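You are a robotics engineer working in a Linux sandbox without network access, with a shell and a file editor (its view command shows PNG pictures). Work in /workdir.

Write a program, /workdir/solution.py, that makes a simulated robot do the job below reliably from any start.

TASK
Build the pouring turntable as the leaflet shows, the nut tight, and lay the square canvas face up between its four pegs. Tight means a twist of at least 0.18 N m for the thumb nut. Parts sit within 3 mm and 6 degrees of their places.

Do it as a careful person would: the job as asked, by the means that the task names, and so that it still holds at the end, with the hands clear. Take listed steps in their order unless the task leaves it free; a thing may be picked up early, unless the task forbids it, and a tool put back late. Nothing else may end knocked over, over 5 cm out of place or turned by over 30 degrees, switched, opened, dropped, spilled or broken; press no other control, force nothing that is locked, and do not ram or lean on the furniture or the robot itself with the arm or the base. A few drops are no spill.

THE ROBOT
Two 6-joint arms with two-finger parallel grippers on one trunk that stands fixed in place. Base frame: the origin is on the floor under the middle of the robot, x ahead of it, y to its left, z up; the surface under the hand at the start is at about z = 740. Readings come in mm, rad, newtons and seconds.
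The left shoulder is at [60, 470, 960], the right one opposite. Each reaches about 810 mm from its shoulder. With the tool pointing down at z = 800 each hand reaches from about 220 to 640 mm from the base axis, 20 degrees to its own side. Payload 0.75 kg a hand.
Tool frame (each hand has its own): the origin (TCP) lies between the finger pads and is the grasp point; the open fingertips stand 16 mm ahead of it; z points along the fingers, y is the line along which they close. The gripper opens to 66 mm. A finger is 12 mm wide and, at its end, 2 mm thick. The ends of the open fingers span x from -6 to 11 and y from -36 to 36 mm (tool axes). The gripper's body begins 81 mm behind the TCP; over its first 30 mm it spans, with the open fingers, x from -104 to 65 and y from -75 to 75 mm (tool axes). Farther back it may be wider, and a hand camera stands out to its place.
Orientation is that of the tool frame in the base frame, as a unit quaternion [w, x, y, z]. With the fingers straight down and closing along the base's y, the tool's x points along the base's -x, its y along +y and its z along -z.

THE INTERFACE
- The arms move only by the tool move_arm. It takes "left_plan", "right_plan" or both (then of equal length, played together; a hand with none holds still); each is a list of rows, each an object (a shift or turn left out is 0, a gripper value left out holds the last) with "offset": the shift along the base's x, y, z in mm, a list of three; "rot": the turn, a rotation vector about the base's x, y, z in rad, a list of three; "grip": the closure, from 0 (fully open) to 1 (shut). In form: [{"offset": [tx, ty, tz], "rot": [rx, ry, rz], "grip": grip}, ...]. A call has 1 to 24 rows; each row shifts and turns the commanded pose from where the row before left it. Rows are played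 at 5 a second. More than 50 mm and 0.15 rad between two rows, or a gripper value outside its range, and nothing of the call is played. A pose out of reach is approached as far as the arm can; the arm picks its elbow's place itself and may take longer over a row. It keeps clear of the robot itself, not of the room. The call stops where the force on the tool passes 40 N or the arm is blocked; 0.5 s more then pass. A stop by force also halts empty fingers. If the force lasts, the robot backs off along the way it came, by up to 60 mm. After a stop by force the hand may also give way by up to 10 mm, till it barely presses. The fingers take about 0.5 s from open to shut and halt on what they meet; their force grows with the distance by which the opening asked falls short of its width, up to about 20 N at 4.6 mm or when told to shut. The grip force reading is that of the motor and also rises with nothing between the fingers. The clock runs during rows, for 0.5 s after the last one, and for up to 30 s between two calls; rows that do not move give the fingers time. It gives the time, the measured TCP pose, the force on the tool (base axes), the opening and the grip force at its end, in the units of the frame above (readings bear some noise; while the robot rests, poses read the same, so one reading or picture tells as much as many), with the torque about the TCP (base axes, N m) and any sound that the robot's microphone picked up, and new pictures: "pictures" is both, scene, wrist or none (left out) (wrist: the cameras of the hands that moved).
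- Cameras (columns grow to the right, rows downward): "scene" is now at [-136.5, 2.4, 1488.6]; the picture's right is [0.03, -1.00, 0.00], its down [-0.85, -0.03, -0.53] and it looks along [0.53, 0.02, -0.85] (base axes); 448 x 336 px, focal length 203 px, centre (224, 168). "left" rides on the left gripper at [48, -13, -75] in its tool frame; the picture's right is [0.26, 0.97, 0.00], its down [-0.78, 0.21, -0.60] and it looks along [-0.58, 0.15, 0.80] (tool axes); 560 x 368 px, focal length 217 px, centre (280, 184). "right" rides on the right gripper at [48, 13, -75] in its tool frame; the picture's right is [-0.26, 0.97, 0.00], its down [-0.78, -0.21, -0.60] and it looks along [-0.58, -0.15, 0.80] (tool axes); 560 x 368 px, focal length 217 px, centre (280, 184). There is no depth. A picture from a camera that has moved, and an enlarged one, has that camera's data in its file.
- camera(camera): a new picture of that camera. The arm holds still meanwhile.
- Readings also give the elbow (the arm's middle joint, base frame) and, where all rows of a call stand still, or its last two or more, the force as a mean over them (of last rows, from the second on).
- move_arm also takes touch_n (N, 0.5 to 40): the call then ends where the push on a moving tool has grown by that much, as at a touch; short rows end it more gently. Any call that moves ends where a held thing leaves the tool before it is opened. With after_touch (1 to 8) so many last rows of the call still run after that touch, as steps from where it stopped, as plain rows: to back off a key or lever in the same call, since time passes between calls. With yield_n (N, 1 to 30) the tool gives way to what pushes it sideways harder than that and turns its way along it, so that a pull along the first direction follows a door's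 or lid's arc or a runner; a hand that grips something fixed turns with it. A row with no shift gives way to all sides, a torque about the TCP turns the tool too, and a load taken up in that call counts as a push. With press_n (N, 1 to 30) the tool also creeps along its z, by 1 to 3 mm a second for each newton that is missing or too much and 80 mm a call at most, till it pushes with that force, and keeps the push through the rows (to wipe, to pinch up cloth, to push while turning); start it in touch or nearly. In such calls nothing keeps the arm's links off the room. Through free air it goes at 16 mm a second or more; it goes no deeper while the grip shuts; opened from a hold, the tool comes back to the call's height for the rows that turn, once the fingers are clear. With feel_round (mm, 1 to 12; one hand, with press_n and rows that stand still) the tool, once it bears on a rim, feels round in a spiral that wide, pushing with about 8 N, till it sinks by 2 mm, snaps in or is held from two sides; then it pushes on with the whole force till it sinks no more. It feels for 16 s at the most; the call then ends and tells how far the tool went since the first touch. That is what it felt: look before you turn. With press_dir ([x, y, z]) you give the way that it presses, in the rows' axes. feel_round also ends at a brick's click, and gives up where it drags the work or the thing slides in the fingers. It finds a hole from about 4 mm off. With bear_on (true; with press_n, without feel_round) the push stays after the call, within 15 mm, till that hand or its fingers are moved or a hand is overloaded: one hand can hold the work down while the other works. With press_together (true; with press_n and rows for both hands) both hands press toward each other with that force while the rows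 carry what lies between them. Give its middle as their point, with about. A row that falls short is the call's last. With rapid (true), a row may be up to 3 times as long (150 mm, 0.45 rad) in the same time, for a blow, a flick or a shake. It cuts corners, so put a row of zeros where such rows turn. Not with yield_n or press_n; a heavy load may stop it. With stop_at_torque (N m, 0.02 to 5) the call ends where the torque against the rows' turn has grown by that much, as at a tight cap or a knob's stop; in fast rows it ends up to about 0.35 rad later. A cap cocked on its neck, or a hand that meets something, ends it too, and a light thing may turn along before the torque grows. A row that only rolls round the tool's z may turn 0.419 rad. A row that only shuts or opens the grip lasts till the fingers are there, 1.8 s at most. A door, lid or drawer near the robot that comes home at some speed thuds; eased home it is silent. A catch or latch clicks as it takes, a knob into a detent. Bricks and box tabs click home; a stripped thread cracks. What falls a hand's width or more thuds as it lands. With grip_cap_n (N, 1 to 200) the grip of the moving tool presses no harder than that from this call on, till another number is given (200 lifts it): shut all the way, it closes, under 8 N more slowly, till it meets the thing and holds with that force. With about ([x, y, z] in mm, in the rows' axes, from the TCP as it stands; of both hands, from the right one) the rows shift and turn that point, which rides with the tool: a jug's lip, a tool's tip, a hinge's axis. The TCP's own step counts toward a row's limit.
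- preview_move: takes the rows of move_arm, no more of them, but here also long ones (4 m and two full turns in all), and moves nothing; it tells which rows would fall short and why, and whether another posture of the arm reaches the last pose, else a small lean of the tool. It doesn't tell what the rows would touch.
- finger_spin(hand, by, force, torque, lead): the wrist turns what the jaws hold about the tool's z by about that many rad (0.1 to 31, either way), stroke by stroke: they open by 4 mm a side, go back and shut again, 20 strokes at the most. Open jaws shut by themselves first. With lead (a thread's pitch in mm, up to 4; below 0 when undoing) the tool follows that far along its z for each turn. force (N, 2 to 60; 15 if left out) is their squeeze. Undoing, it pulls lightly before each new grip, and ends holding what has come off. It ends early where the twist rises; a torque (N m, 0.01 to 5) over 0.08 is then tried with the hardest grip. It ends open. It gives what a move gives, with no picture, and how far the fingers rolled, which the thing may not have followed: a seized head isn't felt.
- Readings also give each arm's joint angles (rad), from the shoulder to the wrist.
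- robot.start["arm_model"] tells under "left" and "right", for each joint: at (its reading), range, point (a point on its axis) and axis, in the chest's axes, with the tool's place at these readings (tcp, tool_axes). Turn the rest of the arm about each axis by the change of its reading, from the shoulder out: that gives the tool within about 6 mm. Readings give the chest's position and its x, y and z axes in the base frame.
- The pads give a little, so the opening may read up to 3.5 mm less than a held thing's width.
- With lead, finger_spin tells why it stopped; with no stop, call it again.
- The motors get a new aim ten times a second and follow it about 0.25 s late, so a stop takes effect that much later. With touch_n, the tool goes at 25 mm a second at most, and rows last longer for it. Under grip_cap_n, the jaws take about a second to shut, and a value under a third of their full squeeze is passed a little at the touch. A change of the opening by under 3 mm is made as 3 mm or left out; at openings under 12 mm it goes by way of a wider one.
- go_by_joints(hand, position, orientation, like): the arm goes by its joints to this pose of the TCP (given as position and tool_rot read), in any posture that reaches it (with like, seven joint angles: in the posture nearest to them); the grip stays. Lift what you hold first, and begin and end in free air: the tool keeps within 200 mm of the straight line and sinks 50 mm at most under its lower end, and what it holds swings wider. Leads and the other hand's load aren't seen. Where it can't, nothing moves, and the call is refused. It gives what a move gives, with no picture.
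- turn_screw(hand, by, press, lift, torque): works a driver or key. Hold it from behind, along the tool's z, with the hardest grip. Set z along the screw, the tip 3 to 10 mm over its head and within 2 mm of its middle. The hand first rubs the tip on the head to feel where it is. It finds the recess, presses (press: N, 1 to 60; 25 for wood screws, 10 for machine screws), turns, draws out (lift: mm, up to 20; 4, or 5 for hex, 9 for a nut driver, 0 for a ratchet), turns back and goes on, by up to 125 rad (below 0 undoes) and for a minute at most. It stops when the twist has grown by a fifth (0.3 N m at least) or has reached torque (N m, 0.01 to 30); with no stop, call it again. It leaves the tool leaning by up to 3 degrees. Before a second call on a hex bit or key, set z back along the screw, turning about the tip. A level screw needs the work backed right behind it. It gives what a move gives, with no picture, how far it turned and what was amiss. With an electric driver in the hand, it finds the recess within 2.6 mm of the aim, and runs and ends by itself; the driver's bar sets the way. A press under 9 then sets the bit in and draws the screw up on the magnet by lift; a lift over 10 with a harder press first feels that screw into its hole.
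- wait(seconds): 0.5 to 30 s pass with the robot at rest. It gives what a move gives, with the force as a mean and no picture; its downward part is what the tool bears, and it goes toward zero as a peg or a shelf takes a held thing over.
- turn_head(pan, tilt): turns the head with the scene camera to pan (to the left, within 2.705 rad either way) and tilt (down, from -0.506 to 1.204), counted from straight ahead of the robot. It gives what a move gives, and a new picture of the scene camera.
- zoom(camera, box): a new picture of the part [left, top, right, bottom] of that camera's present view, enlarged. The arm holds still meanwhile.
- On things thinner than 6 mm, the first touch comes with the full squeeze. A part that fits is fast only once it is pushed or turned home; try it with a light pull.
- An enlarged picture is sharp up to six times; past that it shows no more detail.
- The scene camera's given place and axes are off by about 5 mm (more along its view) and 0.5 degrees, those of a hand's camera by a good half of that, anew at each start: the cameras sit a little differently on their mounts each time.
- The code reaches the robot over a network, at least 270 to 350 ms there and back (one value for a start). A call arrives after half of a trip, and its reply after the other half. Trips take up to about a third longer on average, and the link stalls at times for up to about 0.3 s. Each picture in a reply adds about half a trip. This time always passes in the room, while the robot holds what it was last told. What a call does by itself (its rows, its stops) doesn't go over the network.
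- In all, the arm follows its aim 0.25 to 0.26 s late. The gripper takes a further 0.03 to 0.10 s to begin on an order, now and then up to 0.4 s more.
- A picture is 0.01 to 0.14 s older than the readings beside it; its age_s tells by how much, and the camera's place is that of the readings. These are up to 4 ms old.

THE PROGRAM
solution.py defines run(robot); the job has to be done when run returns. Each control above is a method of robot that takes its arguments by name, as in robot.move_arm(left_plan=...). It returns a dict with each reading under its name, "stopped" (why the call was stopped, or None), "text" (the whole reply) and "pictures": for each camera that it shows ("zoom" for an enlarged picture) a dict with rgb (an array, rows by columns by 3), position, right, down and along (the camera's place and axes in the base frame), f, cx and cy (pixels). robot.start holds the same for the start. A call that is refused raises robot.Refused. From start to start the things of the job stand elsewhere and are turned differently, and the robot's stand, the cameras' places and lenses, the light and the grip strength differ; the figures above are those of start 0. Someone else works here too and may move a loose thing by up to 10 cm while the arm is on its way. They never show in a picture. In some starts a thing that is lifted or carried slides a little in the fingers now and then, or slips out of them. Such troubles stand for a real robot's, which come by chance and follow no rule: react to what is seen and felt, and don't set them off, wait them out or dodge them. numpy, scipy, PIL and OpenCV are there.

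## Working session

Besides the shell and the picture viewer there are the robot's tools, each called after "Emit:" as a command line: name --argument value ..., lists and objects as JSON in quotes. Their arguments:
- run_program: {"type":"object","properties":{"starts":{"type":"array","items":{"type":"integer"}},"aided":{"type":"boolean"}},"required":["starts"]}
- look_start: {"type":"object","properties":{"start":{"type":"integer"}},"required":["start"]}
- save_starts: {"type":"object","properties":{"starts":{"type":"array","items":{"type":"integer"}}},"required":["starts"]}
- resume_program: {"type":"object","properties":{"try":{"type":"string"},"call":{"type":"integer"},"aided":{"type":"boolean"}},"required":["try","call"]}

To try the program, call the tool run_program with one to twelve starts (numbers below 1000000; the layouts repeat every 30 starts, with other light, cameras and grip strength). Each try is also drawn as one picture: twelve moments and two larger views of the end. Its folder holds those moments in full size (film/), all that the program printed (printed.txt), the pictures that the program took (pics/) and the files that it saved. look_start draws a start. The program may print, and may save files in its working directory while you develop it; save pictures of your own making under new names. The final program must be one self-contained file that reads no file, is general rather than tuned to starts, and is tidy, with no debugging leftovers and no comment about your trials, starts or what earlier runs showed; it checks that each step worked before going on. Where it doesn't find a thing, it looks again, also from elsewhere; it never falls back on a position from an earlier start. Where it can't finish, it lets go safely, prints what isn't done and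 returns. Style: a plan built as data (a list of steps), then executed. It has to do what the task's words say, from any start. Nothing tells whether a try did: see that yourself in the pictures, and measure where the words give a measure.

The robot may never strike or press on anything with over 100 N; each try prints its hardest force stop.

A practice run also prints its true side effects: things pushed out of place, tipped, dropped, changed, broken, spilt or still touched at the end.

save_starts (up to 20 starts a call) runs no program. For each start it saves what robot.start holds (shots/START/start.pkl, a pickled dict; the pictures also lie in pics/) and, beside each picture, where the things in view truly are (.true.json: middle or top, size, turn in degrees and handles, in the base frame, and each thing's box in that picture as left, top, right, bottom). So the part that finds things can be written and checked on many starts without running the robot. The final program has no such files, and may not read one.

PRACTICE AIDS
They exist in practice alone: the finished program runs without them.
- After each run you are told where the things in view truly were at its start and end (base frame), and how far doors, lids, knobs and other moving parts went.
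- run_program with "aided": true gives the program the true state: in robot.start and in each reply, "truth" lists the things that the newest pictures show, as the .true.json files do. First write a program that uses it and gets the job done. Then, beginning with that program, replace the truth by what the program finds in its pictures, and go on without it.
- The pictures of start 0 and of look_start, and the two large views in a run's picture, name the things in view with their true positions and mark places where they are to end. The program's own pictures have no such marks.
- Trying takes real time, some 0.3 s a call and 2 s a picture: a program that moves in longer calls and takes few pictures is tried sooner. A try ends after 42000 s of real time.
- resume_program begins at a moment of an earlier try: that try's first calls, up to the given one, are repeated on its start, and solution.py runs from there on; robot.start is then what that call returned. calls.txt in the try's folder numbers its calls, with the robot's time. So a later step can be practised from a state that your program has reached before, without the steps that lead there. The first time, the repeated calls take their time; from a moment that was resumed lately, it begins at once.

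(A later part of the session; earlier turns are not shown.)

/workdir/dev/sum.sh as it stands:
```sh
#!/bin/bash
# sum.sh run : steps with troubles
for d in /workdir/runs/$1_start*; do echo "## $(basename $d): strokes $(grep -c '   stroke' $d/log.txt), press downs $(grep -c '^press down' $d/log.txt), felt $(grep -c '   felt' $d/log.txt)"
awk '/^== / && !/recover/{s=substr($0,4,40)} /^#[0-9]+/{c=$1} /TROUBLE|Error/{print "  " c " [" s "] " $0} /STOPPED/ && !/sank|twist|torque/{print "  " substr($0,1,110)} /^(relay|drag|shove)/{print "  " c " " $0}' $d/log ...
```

Emit:
run_program --starts '[0,1,2,3,5,6,7,8,9,11,12,13]' --aided true

```text
start 0: the program ran to its end; ended at 1414 s after 558 calls; force stops 0; side effects: none; picture: runs/091_start0/film.png
truly, at the start (base frame, mm): spindle foot middle [435.0, 88.0, 771.0], turned 36.0 degrees; thrust bearing middle [267.0, 98.0, 745.0], turned -167.0 degrees; turntable hub middle [245.0, 301.0, 765.0], turned -17.0 degrees; blue cross arm middle [273.0, -108.0, 747.0], turned 87.0 degrees; steel washer middle [459.0, -136.0, 757.0], turned -75.0 degrees; canvas peg middle [363.0, -133.0, 763.0], turned -101.0 degrees; canvas peg middle [353.0, -187.0, 763.0], turned -101.0 degrees; canvas peg middle [343.0, -241.0, 763.0], turned -101.0 degrees; canvas peg middle [333.0, -295.0, 763.0], turned -101.0 degrees; square blank canvas middle [424.0, 327.0, 788.0], turned -82.0 degrees; thumb nut middle [474.0, -189.0, 753.0], turned -75.0 degrees; peg block middle [348.0, -214.0, 748.0], turned -101.0 degrees; washer board middle [467.0, -165.0, 748.0], turned -75.0 degrees; canvas stand block middle [424.0, 327.0, 760.0], turned -82.0 degrees
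truly, at the end (base frame, mm): spindle foot middle [370.0, -17.0, 771.0], turned 32.0 degrees; thrust bearing middle [371.0, -17.0, 775.0], turned -156.0 degrees; turntable hub middle [370.0, -17.0, 806.0], turned -143.0 degrees; blue cross arm middle [370.0, -18.0, 816.0], turned 26.0 degrees; pink cross arm middle [373.0, -50.0, 817.0], turned -59.0 degrees; steel washer middle [459.0, -136.0, 757.0], turned -75.0 degrees; canvas peg middle [363.0, -133.0, 763.0], turned -101.0 degrees; canvas peg middle [353.0, -187.0, 763.0], turned -101.0 degrees; canvas peg middle [343.0, -241.0, 763.0], turned -101.0 degrees; canvas peg middle [333.0, -295.0, 763.0], turned -101.0 degrees; square blank canvas middle [424.0, 327.0, 788.0], turned -82.0 degrees; thumb nut middle [474.0, -189.0, 753.0], turned -75.0 degrees; peg block middle [348.0, -214.0, 748.0], turned -101.0 degrees; washer board middle [467.0, -165.0, 748.0], turned -75.0 degrees; canvas stand block middle [424.0, 327.0, 760.0], turned -82.0 degrees; leaflet middle [706.0, 123.0, 873.0], turned -102.0 degrees
Trying to put the blue arm on the stud: the right hand was stopped: the held thing left the tool.
Trying to put the blue arm on the stud: the right hand was stopped: the held thing left the tool.
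Trying to put the blue arm on the stud: the right hand was stopped: the held thing left the tool.
Trying to put the pink arm across it: the right hand was stopped: the held thing left the tool.
Trying to put the pink arm across it: the right hand was stopped: the held thing left the tool.
Trying to put the pink arm across it: the right hand was stopped: the held thing left the tool.
Trying to put the pink arm across it: no pink arm is to be found.
Trying to put the pink arm across it: no pink arm is to be found.
The turntable is built and the canvas lies on it.
cpu 440

start 1: the program ran to its end; ended at 946 s after 493 calls; force stops 0; side effects: none; picture: runs/091_start1/film.png
truly, at the start (base frame, mm): spindle foot middle [344.0, -26.0, 771.0], turned -52.0 degrees; thrust bearing middle [523.0, -56.0, 745.0], turned -89.0 degrees; turntable hub middle [344.0, 352.0, 765.0], turned -14.0 degrees; blue cross arm middle [320.0, -379.0, 747.0], turned -89.0 degrees; pink cross arm middle [247.0, -329.0, 747.0], turned -87.0 degrees; steel washer middle [555.0, -243.0, 757.0], turned -82.0 degrees; canvas peg middle [385.0, -186.0, 763.0], turned -86.0 degrees; canvas peg middle [388.0, -240.0, 763.0], turned -86.0 degrees; canvas peg middle [392.0, -295.0, 763.0], turned -86.0 degrees; canvas peg middle [396.0, -350.0, 763.0], turned -86.0 degrees; square blank canvas middle [337.0, 189.0, 788.0], turned -84.0 degrees; thumb nut middle [563.0, -297.0, 753.0], turned -82.0 degrees; peg block middle [390.0, -268.0, 748.0], turned -86.0 degrees; canvas stand block middle [337.0, 189.0, 760.0], turned -84.0 degrees; washer board middle [559.0, -273.0, 748.0], turned -82.0 degrees; leaflet middle [664.0, 65.0, 873.0], turned -91.0 degrees
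truly, at the end (base frame, mm): spindle foot middle [344.0, -26.0, 771.0], turned -52.0 degrees; turntable hub middle [345.0, -26.0, 806.0], turned -132.0 degrees; blue cross arm middle [345.0, -26.0, 816.0], turned -51.0 degrees; pink cross arm middle [345.0, -26.0, 816.0], turned -141.0 degrees; steel washer middle [555.0, -243.0, 757.0], turned -82.0 degrees; canvas peg middle [385.0, -186.0, 763.0], turned -86.0 degrees; canvas peg middle [388.0, -240.0, 763.0], turned -87.0 degrees; canvas peg middle [393.0, -296.0, 763.0], turned -85.0 degrees; canvas peg middle [396.0, -350.0, 763.0], turned -86.0 degrees; square blank canvas middle [337.0, 189.0, 788.0], turned -84.0 degrees; thumb nut middle [563.0, -297.0, 753.0], turned -82.0 degrees; canvas stand block middle [337.0, 189.0, 760.0], turned -84.0 degrees; peg block middle [391.0, -268.0, 748.0], turned -86.0 degrees; washer board middle [559.0, -273.0, 748.0], turned -82.0 degrees; leaflet middle [664.0, 65.0, 873.0], turned -91.0 degrees
Trying to put the blue arm on the stud: the right hand was stopped: the held thing left the tool.
Trying to put the blue arm on the stud: the right hand was stopped: the held thing left the tool.
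Trying to put the blue arm on the stud: the right hand was stopped: the held thing left the tool.
Trying to put the pink arm across it: the right hand was stopped: the held thing left the tool.
Trying to put the pink arm across it: the right hand was stopped: the held thing left the tool.
Trying to put the pink arm across it: the right hand was stopped: the held thing left the tool.
Trying to put the pink arm across it: the pink arm is not where it should be.
Trying to put the pink arm across it: no free way for the right hand.
The turntable is built and the canvas lies on it.
cpu 188

start 2: the program ran to its end; ended at 1232 s after 638 calls; force stops 0; side effects: none; picture: runs/091_start2/film.png
truly, at the start (base frame, mm): spindle foot middle [515.0, 95.0, 771.0], turned -102.0 degrees; thrust bearing middle [390.0, 299.0, 745.0], turned 8.0 degrees; turntable hub middle [310.0, 244.0, 765.0], turned -131.0 degrees; blue cross arm middle [369.0, -142.0, 747.0], turned -90.0 degrees; pink cross arm middle [296.0, -191.0, 747.0], turned -92.0 degrees; steel washer middle [610.0, -69.0, 757.0], turned -101.0 degrees; canvas peg middle [456.0, -74.0, 763.0], turned -96.0 degrees; canvas peg middle [450.0, -129.0, 763.0], turned -96.0 degrees; canvas peg middle [444.0, -183.0, 763.0], turned -96.0 degrees; canvas peg middle [456.0, -376.0, 759.0], turned -152.0 degrees; square blank canvas middle [520.0, 285.0, 788.0], turned -96.0 degrees; thumb nut middle [599.0, -123.0, 753.0], turned -101.0 degrees; peg block middle [447.0, -156.0, 748.0], turned -96.0 degrees; canvas stand block middle [520.0, 285.0, 760.0], turned -96.0 degrees; washer board middle [604.0, -98.0, 748.0], turned -101.0 degrees
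truly, at the end (base frame, mm): spindle foot middle [327.0, 48.0, 771.0], turned -94.0 degrees; turntable hub middle [327.0, 48.0, 806.0], turned -144.0 degrees; blue cross arm middle [326.0, 48.0, 816.0], turned 129.0 degrees; pink cross arm middle [275.0, -20.0, 747.0], turned 133.0 degrees; steel washer middle [610.0, -69.0, 757.0], turned -101.0 degrees; canvas peg middle [456.0, -74.0, 763.0], turned -96.0 degrees; canvas peg middle [450.0, -129.0, 763.0], turned -96.0 degrees; canvas peg middle [445.0, -183.0, 763.0], turned -96.0 degrees; canvas peg middle [456.0, -376.0, 759.0], turned -152.0 degrees; square blank canvas middle [520.0, 285.0, 788.0], turned -96.0 degrees; thumb nut middle [599.0, -123.0, 753.0], turned -101.0 degrees; canvas stand block middle [520.0, 285.0, 760.0], turned -96.0 degrees; peg block middle [447.0, -156.0, 748.0], turned -96.0 degrees
Trying to put the hub on the spindle: the left hand was stopped: stopped in row 21 (left hand): the held thing left the tool; the commanded pose is now the measured one.
Trying to put the blue arm on the stud: the right hand was stopped: the held thing left the tool.
Trying to put the blue arm on the stud: the right hand was stopped: the held thing left the tool.
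Trying to put the blue arm on the stud: the blue arm is not where it should be.
Trying to put the blue arm on the stud: the right hand was stopped: the held thing left the tool.
Trying to put the pink arm across it: the right hand was stopped: the held thing left the tool.
Trying to put the pink arm across it: the right hand was stopped: the held thing left the tool.
Trying to put the pink arm across it: the left hand was stopped: the held thing left the tool.
Trying to put the pink arm across it: the right hand does not get to the pink arm.
Trying to put the pink arm across it: the right hand does not get to the pink arm.
Trying to put the pink arm across it: the right hand does not get to the pink arm.
Trying to put the pink arm across it: the right hand does not get to the pink arm.
Trying to put the pink arm across it: the right hand does not get to the pink arm.
Trying to put the pink arm across it: the right hand does not get to the pink arm.
Trying to put the pink arm across it: the right hand does not get to the pink arm.
Trying to put the pink arm across it: the right hand does not get to the pink arm.
Trying to put the pink arm across it: the right hand does not get to the pink arm.
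Not done: put the pink arm across it
cpu 200

start 3: the program ran to its end; ended at 1001 s after 498 calls; force stops 0; side effects: none; picture: runs/091_start3/film.png
truly, at the start (base frame, mm): spindle foot middle [507.0, 0.0, 771.0], turned -178.0 degrees; thrust bearing middle [593.0, 180.0, 745.0], turned -141.0 degrees; turntable hub middle [275.0, 92.0, 765.0], turned -22.0 degrees; blue cross arm middle [312.0, -251.0, 747.0], turned 91.0 degrees; pink cross arm middle [253.0, -190.0, 747.0], turned -88.0 degrees; steel washer middle [561.0, -141.0, 757.0], turned -122.0 degrees; canvas peg middle [388.0, -108.0, 763.0], turned -90.0 degrees; canvas peg middle [388.0, -163.0, 763.0], turned -90.0 degrees; canvas peg middle [388.0, -218.0, 763.0], turned -90.0 degrees; canvas peg middle [508.0, -278.0, 759.0], turned 54.0 degrees; square blank canvas middle [419.0, 258.0, 788.0], turned -79.0 degrees; thumb nut middle [548.0, -204.0, 753.0], turned -61.0 degrees; canvas stand block middle [419.0, 258.0, 760.0], turned -79.0 degrees; peg block middle [388.0, -190.0, 748.0], turned -90.0 degrees; washer board middle [545.0, -167.0, 748.0], turned -122.0 degrees; leaflet middle [759.0, 111.0, 873.0], turned -87.0 degrees
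truly, at the end (base frame, mm): spindle foot middle [322.0, 25.0, 771.0], turned -179.0 degrees; turntable hub middle [321.0, 25.0, 806.0], turned 70.0 degrees; blue cross arm middle [321.0, 26.0, 816.0], turned 157.0 degrees; pink cross arm middle [321.0, 26.0, 816.0], turned 66.0 degrees; steel washer middle [561.0, -141.0, 757.0], turned -122.0 degrees; canvas peg middle [388.0, -108.0, 763.0], turned -90.0 degrees; canvas peg middle [388.0, -163.0, 763.0], turned -90.0 degrees; canvas peg middle [388.0, -218.0, 763.0], turned -90.0 degrees; square blank canvas middle [419.0, 258.0, 788.0], turned -79.0 degrees; peg block middle [388.0, -190.0, 748.0], turned -90.0 degrees; canvas stand block middle [419.0, 258.0, 760.0], turned -79.0 degrees; washer board middle [545.0, -167.0, 748.0], turned -122.0 degrees
Trying to put the blue arm on the stud: the right hand was stopped: the held thing left the tool.
Trying to put the blue arm on the stud: the right hand was stopped: the held thing left the tool.
Trying to put the blue arm on the stud: the right hand was stopped: the held thing left the tool.
Trying to put the pink arm across it: the pink arm is not where it should be.
Trying to put the pink arm across it: the right hand was stopped: the held thing left the tool.
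Trying to put the pink arm across it: the right hand was stopped: the held thing left the tool.
Trying to put the pink arm across it: the right hand was stopped: the held thing left the tool.
Trying to put the pink arm across it: the pink arm is not between the fingers.
The turntable is built and the canvas lies on it.
cpu 224

start 5: the program ran to its end; ended at 840 s after 499 calls; force stops 0; side effects: none; picture: runs/091_start5/film.png
truly, at the start (base frame, mm): spindle foot middle [354.0, 31.0, 771.0], turned -78.0 degrees; thrust bearing middle [236.0, 296.0, 745.0], turned 44.0 degrees; turntable hub middle [216.0, 142.0, 765.0], turned -173.0 degrees; blue cross arm middle [262.0, -210.0, 747.0], turned 89.0 degrees; steel washer middle [497.0, -104.0, 757.0], turned -92.0 degrees; canvas peg middle [362.0, -115.0, 763.0], turned -103.0 degrees; canvas peg middle [349.0, -168.0, 763.0], turned -103.0 degrees; canvas peg middle [337.0, -222.0, 763.0], turned -103.0 degrees; canvas peg middle [324.0, -275.0, 763.0], turned -103.0 degrees; square blank canvas middle [391.0, 306.0, 788.0], turned -104.0 degrees; thumb nut middle [495.0, -159.0, 753.0], turned -92.0 degrees; peg block middle [343.0, -195.0, 748.0], turned -103.0 degrees; washer board middle [496.0, -134.0, 748.0], turned -92.0 degrees
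truly, at the end (base frame, mm): spindle foot middle [294.0, 25.0, 771.0], turned -78.0 degrees; turntable hub middle [294.0, 25.0, 806.0], turned -66.0 degrees; blue cross arm middle [294.0, 26.0, 816.0], turned 3.0 degrees; pink cross arm middle [294.0, 26.0, 816.0], turned 93.0 degrees; steel washer middle [497.0, -104.0, 757.0], turned -92.0 degrees; canvas peg middle [361.0, -118.0, 763.0], turned -103.0 degrees; canvas peg middle [349.0, -171.0, 763.0], turned -103.0 degrees; canvas peg middle [336.0, -225.0, 763.0], turned -103.0 degrees; canvas peg middle [324.0, -278.0, 763.0], turned -103.0 degrees; square blank canvas middle [391.0, 306.0, 788.0], turned -104.0 degrees; peg block middle [343.0, -198.0, 748.0], turned -103.0 degrees; washer board middle [496.0, -134.0, 748.0], turned -92.0 degrees; canvas stand block middle [391.0, 306.0, 760.0], turned -104.0 degrees; leaflet middle [684.0, 45.0, 873.0], turned -83.0 degrees
Trying to put the blue arm on the stud: the right hand was stopped: the held thing left the tool.
Trying to put the blue arm on the stud: the right hand was stopped: the held thing left the tool.
Trying to put the blue arm on the stud: the right hand was stopped: the held thing left the tool.
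Trying to put the pink arm across it: the right hand was stopped: the held thing left the tool.
Trying to put the pink arm across it: the right hand was stopped: the held thing left the tool.
Trying to put the pink arm across it: the right hand was stopped: the held thing left the tool.
Trying to put the pink arm across it: the blue arm is not where it should be.
The turntable is built and the canvas lies on it.
cpu 137

start 6: the program ran to its end; ended at 801 s after 429 calls; force stops 0; side effects: spin arm pink was dropped, not set down; spin arm blue was dropped, not set down; picture: runs/091_start6/film.png
truly, at the start (base frame, mm): spindle foot middle [361.0, 11.0, 771.0], turned -86.0 degrees; thrust bearing middle [284.0, 332.0, 745.0], turned -14.0 degrees; turntable hub middle [230.0, 147.0, 765.0], turned 124.0 degrees; blue cross arm middle [269.0, -238.0, 747.0], turned -86.0 degrees; steel washer middle [443.0, -156.0, 757.0], turned -91.0 degrees; canvas peg middle [349.0, -132.0, 763.0], turned -86.0 degrees; canvas peg middle [352.0, -187.0, 763.0], turned -86.0 degrees; canvas peg middle [355.0, -242.0, 763.0], turned -86.0 degrees; canvas peg middle [440.0, -373.0, 759.0], turned 158.0 degrees; square blank canvas middle [393.0, 249.0, 788.0], turned -79.0 degrees; thumb nut middle [442.0, -211.0, 753.0], turned -91.0 degrees; peg block middle [354.0, -214.0, 748.0], turned -86.0 degrees; washer board middle [442.0, -186.0, 748.0], turned -91.0 degrees; canvas stand block middle [393.0, 249.0, 760.0], turned -79.0 degrees; leaflet middle [627.0, 54.0, 873.0], turned -100.0 degrees
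truly, at the end (base frame, mm): spindle foot middle [361.0, 11.0, 771.0], turned -86.0 degrees; turntable hub middle [360.0, 11.0, 806.0], turned -132.0 degrees; blue cross arm middle [360.0, 11.0, 816.0], turned 34.0 degrees; pink cross arm middle [360.0, 11.0, 816.0], turned -56.0 degrees; steel washer middle [443.0, -156.0, 757.0], turned -91.0 degrees; canvas peg middle [349.0, -132.0, 763.0], turned -86.0 degrees; canvas peg middle [352.0, -187.0, 763.0], turned -86.0 degrees; canvas peg middle [357.0, -243.0, 763.0], turned -82.0 degrees; canvas peg middle [440.0, -373.0, 759.0], turned 158.0 degrees; square blank canvas middle [393.0, 249.0, 788.0], turned -79.0 degrees; thumb nut middle [442.0, -211.0, 753.0], turned -91.0 degrees; washer board middle [442.0, -186.0, 748.0], turned -91.0 degrees; peg block middle [354.0, -215.0, 748.0], turned -86.0 degrees; leaflet middle [627.0, 54.0, 873.0], turned -100.0 degrees; canvas stand block middle [393.0, 249.0, 760.0], turned -79.0 degrees
Trying to put the blue arm on the stud: the right hand was stopped: the held thing left the tool.
Trying to put the blue arm on the stud: the right hand was stopped: the held thing left the tool.
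Trying to put the blue arm on the stud: the right hand was stopped: the held thing left the tool.
Trying to put the pink arm across it: the right hand was stopped: the held thing left the tool.
Trying to put the pink arm across it: the right hand was stopped: the held thing left the tool.
Trying to put the pink arm across it: the right hand was stopped: the held thing left the tool.
The turntable is built and the canvas lies on it.
cpu 161

start 7: the program ran to its end; ended at 846 s after 439 calls; force stops 0; side effects: none; picture: runs/091_start7/film.png
truly, at the start (base frame, mm): spindle foot middle [494.0, -16.0, 771.0], turned 106.0 degrees; thrust bearing middle [340.0, 126.0, 745.0], turned 94.0 degrees; turntable hub middle [249.0, 140.0, 765.0], turned -72.0 degrees; blue cross arm middle [330.0, -223.0, 747.0], turned -92.0 degrees; pink cross arm middle [357.0, -432.0, 747.0], turned 152.0 degrees; canvas peg middle [415.0, -165.0, 763.0], turned -91.0 degrees; canvas peg middle [414.0, -220.0, 763.0], turned -91.0 degrees; canvas peg middle [413.0, -275.0, 763.0], turned -91.0 degrees; canvas peg middle [412.0, -330.0, 763.0], turned -91.0 degrees; square blank canvas middle [475.0, 261.0, 788.0], turned -109.0 degrees; peg block middle [413.0, -248.0, 748.0], turned -91.0 degrees; washer board middle [552.0, -219.0, 748.0], turned -107.0 degrees
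truly, at the end (base frame, mm): spindle foot middle [386.0, -12.0, 771.0], turned 104.0 degrees; turntable hub middle [386.0, -12.0, 806.0], turned 24.0 degrees; blue cross arm middle [385.0, -12.0, 816.0], turned 27.0 degrees; pink cross arm middle [385.0, -12.0, 816.0], turned 117.0 degrees; steel washer middle [560.0, -190.0, 757.0], turned -107.0 degrees; canvas peg middle [415.0, -165.0, 763.0], turned -91.0 degrees; canvas peg middle [414.0, -220.0, 763.0], turned -91.0 degrees; canvas peg middle [413.0, -275.0, 763.0], turned -91.0 degrees; canvas peg middle [412.0, -330.0, 763.0], turned -91.0 degrees; square blank canvas middle [475.0, 261.0, 788.0], turned -109.0 degrees; thumb nut middle [544.0, -243.0, 753.0], turned -107.0 degrees; peg block middle [413.0, -248.0, 748.0], turned -91.0 degrees; washer board middle [552.0, -219.0, 748.0], turned -107.0 degrees; leaflet middle [728.0, 110.0, 873.0], turned -81.0 degrees
Trying to put the thrust bearing on the spindle: the bearing is not where it should be.
Trying to put the blue arm on the stud: the right hand was stopped: the held thing left the tool.
Trying to put the blue arm on the stud: the right hand was stopped: the held thing left the tool.
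Trying to put the blue arm on the stud: the right hand was stopped: the held thing left the tool.
Trying to put the pink arm across it: the right hand was stopped: stopped in row 5 (right hand): the held thing left the tool; the commanded pose is now the measured one.
Trying to put the pink arm across it: the right hand was stopped: the held thing left the tool.
Trying to put the pink arm across it: the right hand was stopped: the held thing left the tool.
Trying to put the pink arm across it: the right hand was stopped: the held thing left the tool.
The turntable is built and the canvas lies on it.
cpu 171

start 8: the program ran to its end; ended at 577 s after 317 calls; force stops 0; side effects: none; picture: runs/091_start8/film.png
truly, at the start (base frame, mm): spindle foot middle [341.0, 27.0, 771.0], turned -83.0 degrees; thrust bearing middle [379.0, 201.0, 745.0], turned 112.0 degrees; turntable hub middle [272.0, 154.0, 765.0], turned -102.0 degrees; blue cross arm middle [271.0, -212.0, 747.0], turned -89.0 degrees; steel washer middle [492.0, -113.0, 757.0], turned -107.0 degrees; canvas peg middle [332.0, -110.0, 763.0], turned -87.0 degrees; canvas peg middle [335.0, -164.0, 763.0], turned -87.0 degrees; canvas peg middle [337.0, -219.0, 763.0], turned -87.0 degrees; canvas peg middle [321.0, -337.0, 759.0], turned 17.0 degrees; square blank canvas middle [390.0, 304.0, 788.0], turned -65.0 degrees; thumb nut middle [453.0, -157.0, 753.0], turned -174.0 degrees; peg block middle [336.0, -192.0, 748.0], turned -87.0 degrees; washer board middle [483.0, -142.0, 748.0], turned -107.0 degrees; canvas stand block middle [390.0, 304.0, 760.0], turned -65.0 degrees; leaflet middle [701.0, 172.0, 873.0], turned -83.0 degrees
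truly, at the end (base frame, mm): 
Trying to put the blue arm on the stud: the right hand was stopped: the held thing left the tool.
Trying to put the blue arm on the stud: the right hand does not get to the blue arm.
Trying to put the blue arm on the stud: the right hand does not get to the blue arm.
Trying to put the blue arm on the stud: the right hand does not get to the blue arm.
Trying to put the blue arm on the stud: the right hand does not get to the blue arm.
Trying to put the blue arm on the stud: the right hand does not get to the blue arm.
Trying to put the blue arm on the stud: the right hand does not get to the blue arm.
Trying to put the blue arm on the stud: the right hand does not get to the blue arm.
Trying to put the blue arm on the stud: the right hand does not get to the blue arm.
Trying to put the blue arm on the stud: the right hand does not get to the blue arm.
Trying to put the blue arm on the stud: the right hand does not get to the blue arm.
Trying to put the blue arm on the stud: the right hand does not get to the blue arm.
Not done: put the blue arm on the stud; put the pink arm across it
cpu 84

start 9: the program ran to its end; ended at 867 s after 494 calls; force stops 0; side effects: none; picture: runs/091_start9/film.png
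truly, at the start (base frame, mm): spindle foot middle [462.0, 21.0, 771.0], turned 62.0 degrees; thrust bearing middle [404.0, 161.0, 745.0], turned -53.0 degrees; turntable hub middle [309.0, 249.0, 765.0], turned 4.0 degrees; blue cross arm middle [313.0, -167.0, 747.0], turned -89.0 degrees; pink cross arm middle [259.0, -175.0, 747.0], turned -92.0 degrees; steel washer middle [542.0, -134.0, 757.0], turned -89.0 degrees; canvas peg middle [415.0, -133.0, 763.0], turned -95.0 degrees; canvas peg middle [410.0, -187.0, 763.0], turned -95.0 degrees; canvas peg middle [404.0, -242.0, 763.0], turned -95.0 degrees; canvas peg middle [458.0, -371.0, 759.0], turned -109.0 degrees; square blank canvas middle [463.0, 273.0, 788.0], turned -113.0 degrees; thumb nut middle [543.0, -203.0, 753.0], turned -44.0 degrees; peg block middle [407.0, -215.0, 748.0], turned -95.0 degrees; washer board middle [542.0, -164.0, 748.0], turned -89.0 degrees; canvas stand block middle [463.0, 273.0, 760.0], turned -113.0 degrees
truly, at the end (base frame, mm): spindle foot middle [311.0, 29.0, 771.0], turned 62.0 degrees; turntable hub middle [311.0, 30.0, 806.0], turned -63.0 degrees; blue cross arm middle [311.0, 30.0, 816.0], turned -4.0 degrees; pink cross arm middle [311.0, 30.0, 816.0], turned 86.0 degrees; canvas peg middle [415.0, -133.0, 763.0], turned -95.0 degrees; canvas peg middle [410.0, -187.0, 763.0], turned -95.0 degrees; canvas peg middle [405.0, -242.0, 763.0], turned -95.0 degrees; canvas peg middle [458.0, -371.0, 759.0], turned -109.0 degrees; square blank canvas middle [463.0, 273.0, 788.0], turned -113.0 degrees; thumb nut middle [543.0, -203.0, 753.0], turned -44.0 degrees; peg block middle [407.0, -215.0, 748.0], turned -95.0 degrees; washer board middle [542.0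, -164.0, 748.0], turned -89.0 degrees; canvas stand block middle [463.0, 273.0, 760.0], turned -113.0 degrees; leaflet middle [757.0, 89.0, 873.0], turned -102.0 degrees
Trying to put the blue arm on the stud: the right hand was stopped: the held thing left the tool.
Trying to put the blue arm on the stud: the right hand was stopped: the held thing left the tool.
Trying to put the blue arm on the stud: the right hand was stopped: the held thing left the tool.
Trying to put the pink arm across it: the right hand was stopped: the held thing left the tool.
Trying to put the pink arm across it: the right hand was stopped: the held thing left the tool.
Trying to put the pink arm across it: the right hand was stopped: the held thing left the tool.
Trying to put the pink arm across it: the pink arm does not go into its place.
Trying to put the pink arm across it: the right hand was stopped: stopped in row 16 (right hand): the held thing left the tool; the commanded pose is now the measured one.
The turntable is built and the canvas lies on it.
cpu 130

start 11: the program ran to its end; ended at 747 s after 435 calls; force stops 0; side effects: none; picture: runs/091_start11/film.png
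truly, at the start (base frame, mm): spindle foot middle [436.0, 18.0, 771.0], turned -85.0 degrees; thrust bearing middle [554.0, 99.0, 745.0], turned -160.0 degrees; turntable hub middle [464.0, 175.0, 765.0], turned 87.0 degrees; blue cross arm middle [378.0, -225.0, 747.0], turned 91.0 degrees; pink cross arm middle [316.0, -228.0, 747.0], turned -96.0 degrees; steel washer middle [575.0, -46.0, 757.0], turned -68.0 degrees; canvas peg middle [450.0, -167.0, 763.0], turned -94.0 degrees; canvas peg middle [446.0, -222.0, 763.0], turned -94.0 degrees; canvas peg middle [442.0, -277.0, 763.0], turned -94.0 degrees; canvas peg middle [439.0, -332.0, 763.0], turned -94.0 degrees; square blank canvas middle [508.0, 318.0, 788.0], turned -70.0 degrees; thumb nut middle [583.0, -94.0, 753.0], turned 61.0 degrees; peg block middle [444.0, -249.0, 748.0], turned -94.0 degrees; washer board middle [586.0, -73.0, 748.0], turned -68.0 degrees; canvas stand block middle [508.0, 318.0, 760.0], turned -70.0 degrees
truly, at the end (base frame, mm): spindle foot middle [362.0, -23.0, 771.0], turned -85.0 degrees; turntable hub middle [362.0, -23.0, 806.0], turned 131.0 degrees; blue cross arm middle [361.0, -23.0, 816.0], turned 7.0 degrees; pink cross arm middle [361.0, -23.0, 816.0], turned -83.0 degrees; steel washer middle [575.0, -46.0, 757.0], turned -68.0 degrees; canvas peg middle [450.0, -167.0, 763.0], turned -94.0 degrees; canvas peg middle [446.0, -222.0, 763.0], turned -94.0 degrees; canvas peg middle [442.0, -277.0, 763.0], turned -94.0 degrees; canvas peg middle [439.0, -332.0, 763.0], turned -94.0 degrees; square blank canvas middle [508.0, 318.0, 788.0], turned -70.0 degrees; thumb nut middle [583.0, -94.0, 753.0], turned 61.0 degrees; washer board middle [586.0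, -73.0, 748.0], turned -68.0 degrees; peg block middle [444.0, -249.0, 748.0], turned -94.0 degrees; canvas stand block middle [508.0, 318.0, 760.0], turned -70.0 degrees; leaflet middle [770.0, 25.0, 873.0], turned -85.0 degrees
Trying to put the blue arm on the stud: the right hand was stopped: the held thing left the tool.
Trying to put the blue arm on the stud: the right hand was stopped: the held thing left the tool.
Trying to put the blue arm on the stud: the right hand was stopped: the held thing left the tool.
Trying to put the pink arm across it: the right hand was stopped: the held thing left the tool.
Trying to put the pink arm across it: the right hand was stopped: the held thing left the tool.
Trying to put the pink arm across it: the right hand was stopped: the held thing left the tool.
The turntable is built and the canvas lies on it.
cpu 130

start 12: the program ran to its end; ended at 771 s after 424 calls; force stops 0; side effects: none; picture: runs/091_start12/film.png
truly, at the start (base frame, mm): spindle foot middle [400.0, 47.0, 771.0], turned -21.0 degrees; thrust bearing middle [457.0, 222.0, 745.0], turned -163.0 degrees; turntable hub middle [304.0, 372.0, 765.0], turned -102.0 degrees; blue cross arm middle [369.0, -205.0, 747.0], turned -86.0 degrees; pink cross arm middle [306.0, -162.0, 747.0], turned -93.0 degrees; canvas peg middle [432.0, -90.0, 763.0], turned -86.0 degrees; canvas peg middle [436.0, -145.0, 763.0], turned -86.0 degrees; canvas peg middle [439.0, -200.0, 763.0], turned -86.0 degrees; canvas peg middle [538.0, -274.0, 759.0], turned 168.0 degrees; square blank canvas middle [570.0, 248.0, 788.0], turned -109.0 degrees; thumb nut middle [536.0, -126.0, 753.0], turned 87.0 degrees; peg block middle [437.0, -173.0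, 748.0], turned -86.0 degrees; washer board middle [556.0, -98.0, 748.0], turned -76.0 degrees
truly, at the end (base frame, mm): spindle foot middle [328.0, 30.0, 771.0], turned -19.0 degrees; turntable hub middle [328.0, 31.0, 806.0], turned 109.0 degrees; blue cross arm middle [328.0, 31.0, 816.0], turned -16.0 degrees; pink cross arm middle [328.0, 31.0, 816.0], turned -106.0 degrees; steel washer middle [549.0, -68.0, 757.0], turned -76.0 degrees; canvas peg middle [430.0, -91.0, 763.0], turned -87.0 degrees; canvas peg middle [434.0, -146.0, 763.0], turned -86.0 degrees; canvas peg middle [439.0, -200.0, 763.0], turned -86.0 degrees; canvas peg middle [538.0, -274.0, 759.0], turned 168.0 degrees; square blank canvas middle [570.0, 248.0, 788.0], turned -109.0 degrees; thumb nut middle [536.0, -126.0, 753.0], turned 87.0 degrees; peg block middle [437.0, -173.0, 748.0], turned -85.0 degrees; washer board middle [556.0, -98.0, 748.0], turned -76.0 degrees; canvas stand block middle [570.0, 248.0, 760.0], turned -109.0 degrees
Trying to put the blue arm on the stud: the right hand was stopped: the held thing left the tool.
Trying to put the blue arm on the stud: the right hand was stopped: the held thing left the tool.
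Trying to put the blue arm on the stud: the right hand was stopped: the held thing left the tool.
Trying to put the pink arm across it: the right hand was stopped: the held thing left the tool.
Trying to put the pink arm across it: the right hand was stopped: the held thing left the tool.
Trying to put the pink arm across it: the right hand was stopped: the held thing left the tool.
The turntable is built and the canvas lies on it.
cpu 139

start 13: the program ran to its end; ended at 1544 s after 602 calls; force stops 0; side effects: none; picture: runs/091_start13/film.png
truly, at the start (base frame, mm): spindle foot middle [465.0, 104.0, 771.0], turned 169.0 degrees; turntable hub middle [285.0, 132.0, 765.0], turned 19.0 degrees; blue cross arm middle [287.0, -177.0, 747.0], turned -88.0 degrees; pink cross arm middle [204.0, -212.0, 747.0], turned -92.0 degrees; steel washer middle [469.0, -90.0, 757.0], turned -113.0 degrees; canvas peg middle [355.0, -42.0, 763.0], turned -88.0 degrees; canvas peg middle [356.0, -97.0, 763.0], turned -88.0 degrees; canvas peg middle [358.0, -152.0, 763.0], turned -88.0 degrees; canvas peg middle [320.0, -403.0, 759.0], turned -130.0 degrees; square blank canvas middle [422.0, 315.0, 788.0], turned -88.0 degrees; thumb nut middle [435.0, -151.0, 753.0], turned 164.0 degrees; peg block middle [357.0, -124.0, 748.0], turned -88.0 degrees; washer board middle [457.0, -118.0, 748.0], turned -113.0 degrees; canvas stand block middle [422.0, 315.0, 760.0], turned -88.0 degrees; leaflet middle [668.0, 5.0, 873.0], turned -88.0 degrees
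truly, at the end (base frame, mm): spindle foot middle [292.0, 70.0, 771.0], turned 169.0 degrees; turntable hub middle [293.0, 70.0, 806.0], turned 96.0 degrees; blue cross arm middle [292.0, 70.0, 816.0], turned 25.0 degrees; pink cross arm middle [282.0, 36.0, 817.0], turned 145.0 degrees; steel washer middle [469.0, -90.0, 757.0], turned -113.0 degrees; canvas peg middle [357.0, -42.0, 763.0], turned -89.0 degrees; canvas peg middle [357.0, -97.0, 763.0], turned -89.0 degrees; canvas peg middle [358.0, -152.0, 763.0], turned -89.0 degrees; canvas peg middle [320.0, -403.0, 759.0], turned -130.0 degrees; square blank canvas middle [422.0, 315.0, 788.0], turned -88.0 degrees; thumb nut middle [435.0, -151.0, 753.0], turned 164.0 degrees; peg block middle [358.0, -125.0, 748.0], turned -89.0 degrees; washer board middle [457.0, -118.0, 748.0], turned -113.0 degrees; canvas stand block middle [422.0, 315.0, 760.0], turned -88.0 degrees; leaflet middle [668.0, 5.0, 873.0], turned -88.0 degrees
Trying to put the blue arm on the stud: the right hand was stopped: the held thing left the tool.
Trying to put the blue arm on the stud: the right hand was stopped: the held thing left the tool.
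Trying to put the blue arm on the stud: the right hand was stopped: the held thing left the tool.
Trying to put the pink arm across it: the right hand was stopped: the held thing left the tool.
Trying to put the pink arm across it: the right hand was stopped: the held thing left the tool.
Trying to put the pink arm across it: the right hand was stopped: the held thing left the tool.
Trying to put the pink arm across it: no pink arm is to be found.
Trying to put the pink arm across it: no pink arm is to be found.
Trying to put the pink arm across it: no pink arm is to be found.
The turntable is built and the canvas lies on it.
cpu 472
```

```bash
cd /workdir && ls && wc -l src/*.py && ls runs | tail -20 && bash dev/sum.sh 091 | cut -c1-220 | head -80
```

```text
dev
final_065.py
final_068.py
listtruth.py
pics
runs
shots
solution.py
src
src_042
src_046
src_048
src_051
src_059
src_064
src_068
src_087
start0
state_0_0.pkl
state_121_2.pkl
state_164_3.pkl
state_183_4.pkl
state_227_5.pkl
state_232_6.pkl
state_24_1.pkl
state_264_7.pkl
state_60_2.pkl
state_86_1.pkl
state_98_3.pkl
state_98_4.pkl
   133 src/10_geometry.py
   133 src/20_arm.py
   240 src/30_shapes.py
   103 src/40_vision.py
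   404 src/50_world.py
   223 src/60_hand.py
   493 src/70_bench.py
   380 src/80_plans.py
   644 src/85_skills.py
    79 src/90_plan.py
  2832 total
087_start127
087_start128
087_start129
087_start140
087_start141
088_start128
089_start128
090_start128
091_start0
091_start1
091_start11
091_start12
091_start13
091_start2
091_start3
091_start5
091_start6
091_start7
091_start8
091_start9
## 091_start0: strokes 0, press downs 0, felt 0
  #103 shove left [-55.69 -98.69   0.  ]
  #136 [put the blue arm on the stud blue arm] !! TROUBLE the right hand was stopped: the held thing left the tool
  #163 [put the blue arm on the stud blue arm] !! TROUBLE the right hand was stopped: the held thing left the tool
  #191 [put the blue arm on the stud blue arm] !! TROUBLE the right hand was stopped: the held thing left the tool
  #257 drag right [61.47  0.    0.  ]
  #279 [put the pink arm across it pink arm] !! TROUBLE the right hand was stopped: the held thing left the tool
  #304 [put the pink arm across it pink arm] !! TROUBLE the right hand was stopped: the held thing left the tool
  #330 [put the pink arm across it pink arm] !! TROUBLE the right hand was stopped: the held thing left the tool
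  #422 [put the pink arm across it pink arm] !! TROUBLE no pink arm is to be found
  #505 [put the pink arm across it pink arm] !! TROUBLE no pink arm is to be found
## 091_start1: strokes 0, press downs 0, felt 2
  #115 [put the blue arm on the stud blue arm] !! TROUBLE the right hand was stopped: the held thing left the tool
  #145 [put the blue arm on the stud blue arm] !! TROUBLE the right hand was stopped: the held thing left the tool
  #216 [put the blue arm on the stud blue arm] !! TROUBLE the right hand was stopped: the held thing left the tool
  #269 drag right [26.89  0.    0.  ]
  #290 [put the pink arm across it pink arm] !! TROUBLE the right hand was stopped: the held thing left the tool
  #317 [put the pink arm across it pink arm] !! TROUBLE the right hand was stopped: the held thing left the tool
  #345 [put the pink arm across it pink arm] !! TROUBLE the right hand was stopped: the held thing left the tool
  #366 drag right [ 60. -25.   0.]
  #385 [put the pink arm across it pink arm] !! TROUBLE the pink arm is not where it should be
  #400 [put the pink arm across it pink arm] !! TROUBLE no free way for the right hand
## 091_start11: strokes 0, press downs 0, felt 0
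  #105 shove left [-54.01 -26.12   0.  ]
  #141 [put the blue arm on the stud blue arm] !! TROUBLE the right hand was stopped: the held thing left the tool
  #165 [put the blue arm on the stud blue arm] !! TROUBLE the right hand was stopped: the held thing left the tool
  #193 [put the blue arm on the stud blue arm] !! TROUBLE the right hand was stopped: the held thing left the tool
  #262 [put the pink arm across it pink arm] !! TROUBLE the right hand was stopped: the held thing left the tool
  #288 [put the pink arm across it pink arm] !! TROUBLE the right hand was stopped: the held thing left the tool
  #358 [put the pink arm across it pink arm] !! TROUBLE the right hand was stopped: the held thing left the tool
## 091_start12: strokes 0, press downs 0, felt 1
  #101 shove left [-77.25 -17.2    0.  ]
  #136 [put the blue arm on the stud blue arm] !! TROUBLE the right hand was stopped: the held thing left the tool
  #163 [put the blue arm on the stud blue arm] !! TROUBLE the right hand was stopped: the held thing left the tool
  #188 [put the blue arm on the stud blue arm] !! TROUBLE the right hand was stopped: the held thing left the tool
  #206 drag right [-30. -25.   0.]
  #273 [put the pink arm across it pink arm] !! TROUBLE the right hand was stopped: the held thing left the tool
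  #299 [put the pink arm across it pink arm] !! TROUBLE the right hand was stopped: the held thing left the tool
  #372 [put the pink arm across it pink arm] !! TROUBLE the right hand was stopped: the held thing left the tool
## 091_start13: strokes 0, press downs 0, felt 0
  #102 shove left [-173.06  -32.92    0.  ]
  #140 [put the blue arm on the stud blue arm] !! TROUBLE the right hand was stopped: the held thing left the tool
  #170 [put the blue arm on the stud blue arm] !! TROUBLE the right hand was stopped: the held thing left the tool
  #188 drag right [-30. -25.   0.]
  #211 [put the blue arm on the stud blue arm] !! TROUBLE the right hand was stopped: the held thing left the tool
  #279 drag right [69.45  0.    0.  ]
  #301 [put the pink arm across it pink arm] !! TROUBLE the right hand was stopped: the held thing left the tool
  #328 [put the pink arm across it pink arm] !! TROUBLE the right hand was stopped: the held thing left the tool
  #352 [put the pink arm across it pink arm] !! TROUBLE the right hand was stopped: the held thing left the tool
  #443 [put the pink arm across it pink arm] !! TROUBLE no pink arm is to be found
  #492 [put the pink arm across it pink arm] !! TROUBLE no pink arm is to be found
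  #549 [put the pink arm across it pink arm] !! TROUBLE no pink arm is to be found
## 091_start2: strokes 0, press downs 0, felt 0
  #84 STOPPED stopped in row 21 (left hand): the held thing left the tool; the commanded pose is now the measure
  #84 [put the hub on the spindle hub] !! TROUBLE the left hand was stopped: stopped in row 21 (left hand): the held thing left the tool; the commanded pose is now the measured one
  #136 shove left [-193.63  -49.72    0.  ]
  #170 [put the blue arm on the stud blue arm] !! TROUBLE the right hand was stopped: the held thing left the tool
  #199 [put the blue arm on the stud blue arm] !! TROUBLE the right hand was stopped: the held thing left the tool
  #227 [put the blue arm on the stud blue arm] !! TROUBLE the blue arm is not where it should be
  #255 STOPPED stopped in row 4 (right hand): the held thing left the tool; the commanded pose is now the measur
  #255 [put the blue arm on the stud blue arm] !! TROUBLE the right hand was stopped: the held thing left the tool
  #312 [put the pink arm across it pink arm] !! TROUBLE the right hand was stopped: the held thing left the tool
  #340 [put the pink arm across it pink arm] !! TROUBLE the right hand was stopped: the held thing left the tool
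  #435 [put the pink arm across it pink arm] !! TROUBLE the left hand was stopped: the held thing left the tool
  #460 drag right [  30. -100.    0.]
  #468 [put the pink arm across it pink arm] !! TROUBLE the right hand does not get to the pink arm
  #481 drag right [  30. -100.    0.]
## 091_start3: strokes 0, press downs 0, felt 1
  #104 shove right [-188.05   26.06    0.  ]
  #142 [put the blue arm on the stud blue arm] !! TROUBLE the right hand was stopped: the held thing left the tool
  #172 [put the blue arm on the stud blue arm] !! TROUBLE the right hand was stopped: the held thing left the tool
  #201 [put the blue arm on the stud blue arm] !! TROUBLE the right hand was stopped: the held thing left the tool
  #272 drag right [24.23  0.    0.  ]
  #277 [put the pink arm across it pink arm] !! TROUBLE the pink arm is not where it should be
  #289 drag right [17.77  0.    0.  ]
  #311 [put the pink arm across it pink arm] !! TROUBLE the right hand was stopped: the held thing left the tool
  #338 [put the pink arm across it pink arm] !! TROUBLE the right hand was stopped: the held thing left the tool
  #362 [put the pink arm across it pink arm] !! TROUBLE the right hand was stopped: the held thing left the tool
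  #389 [put the pink arm across it pink arm] !! TROUBLE the pink arm is not between the fingers
## 091_start5: strokes 0, press downs 0, felt 1
```

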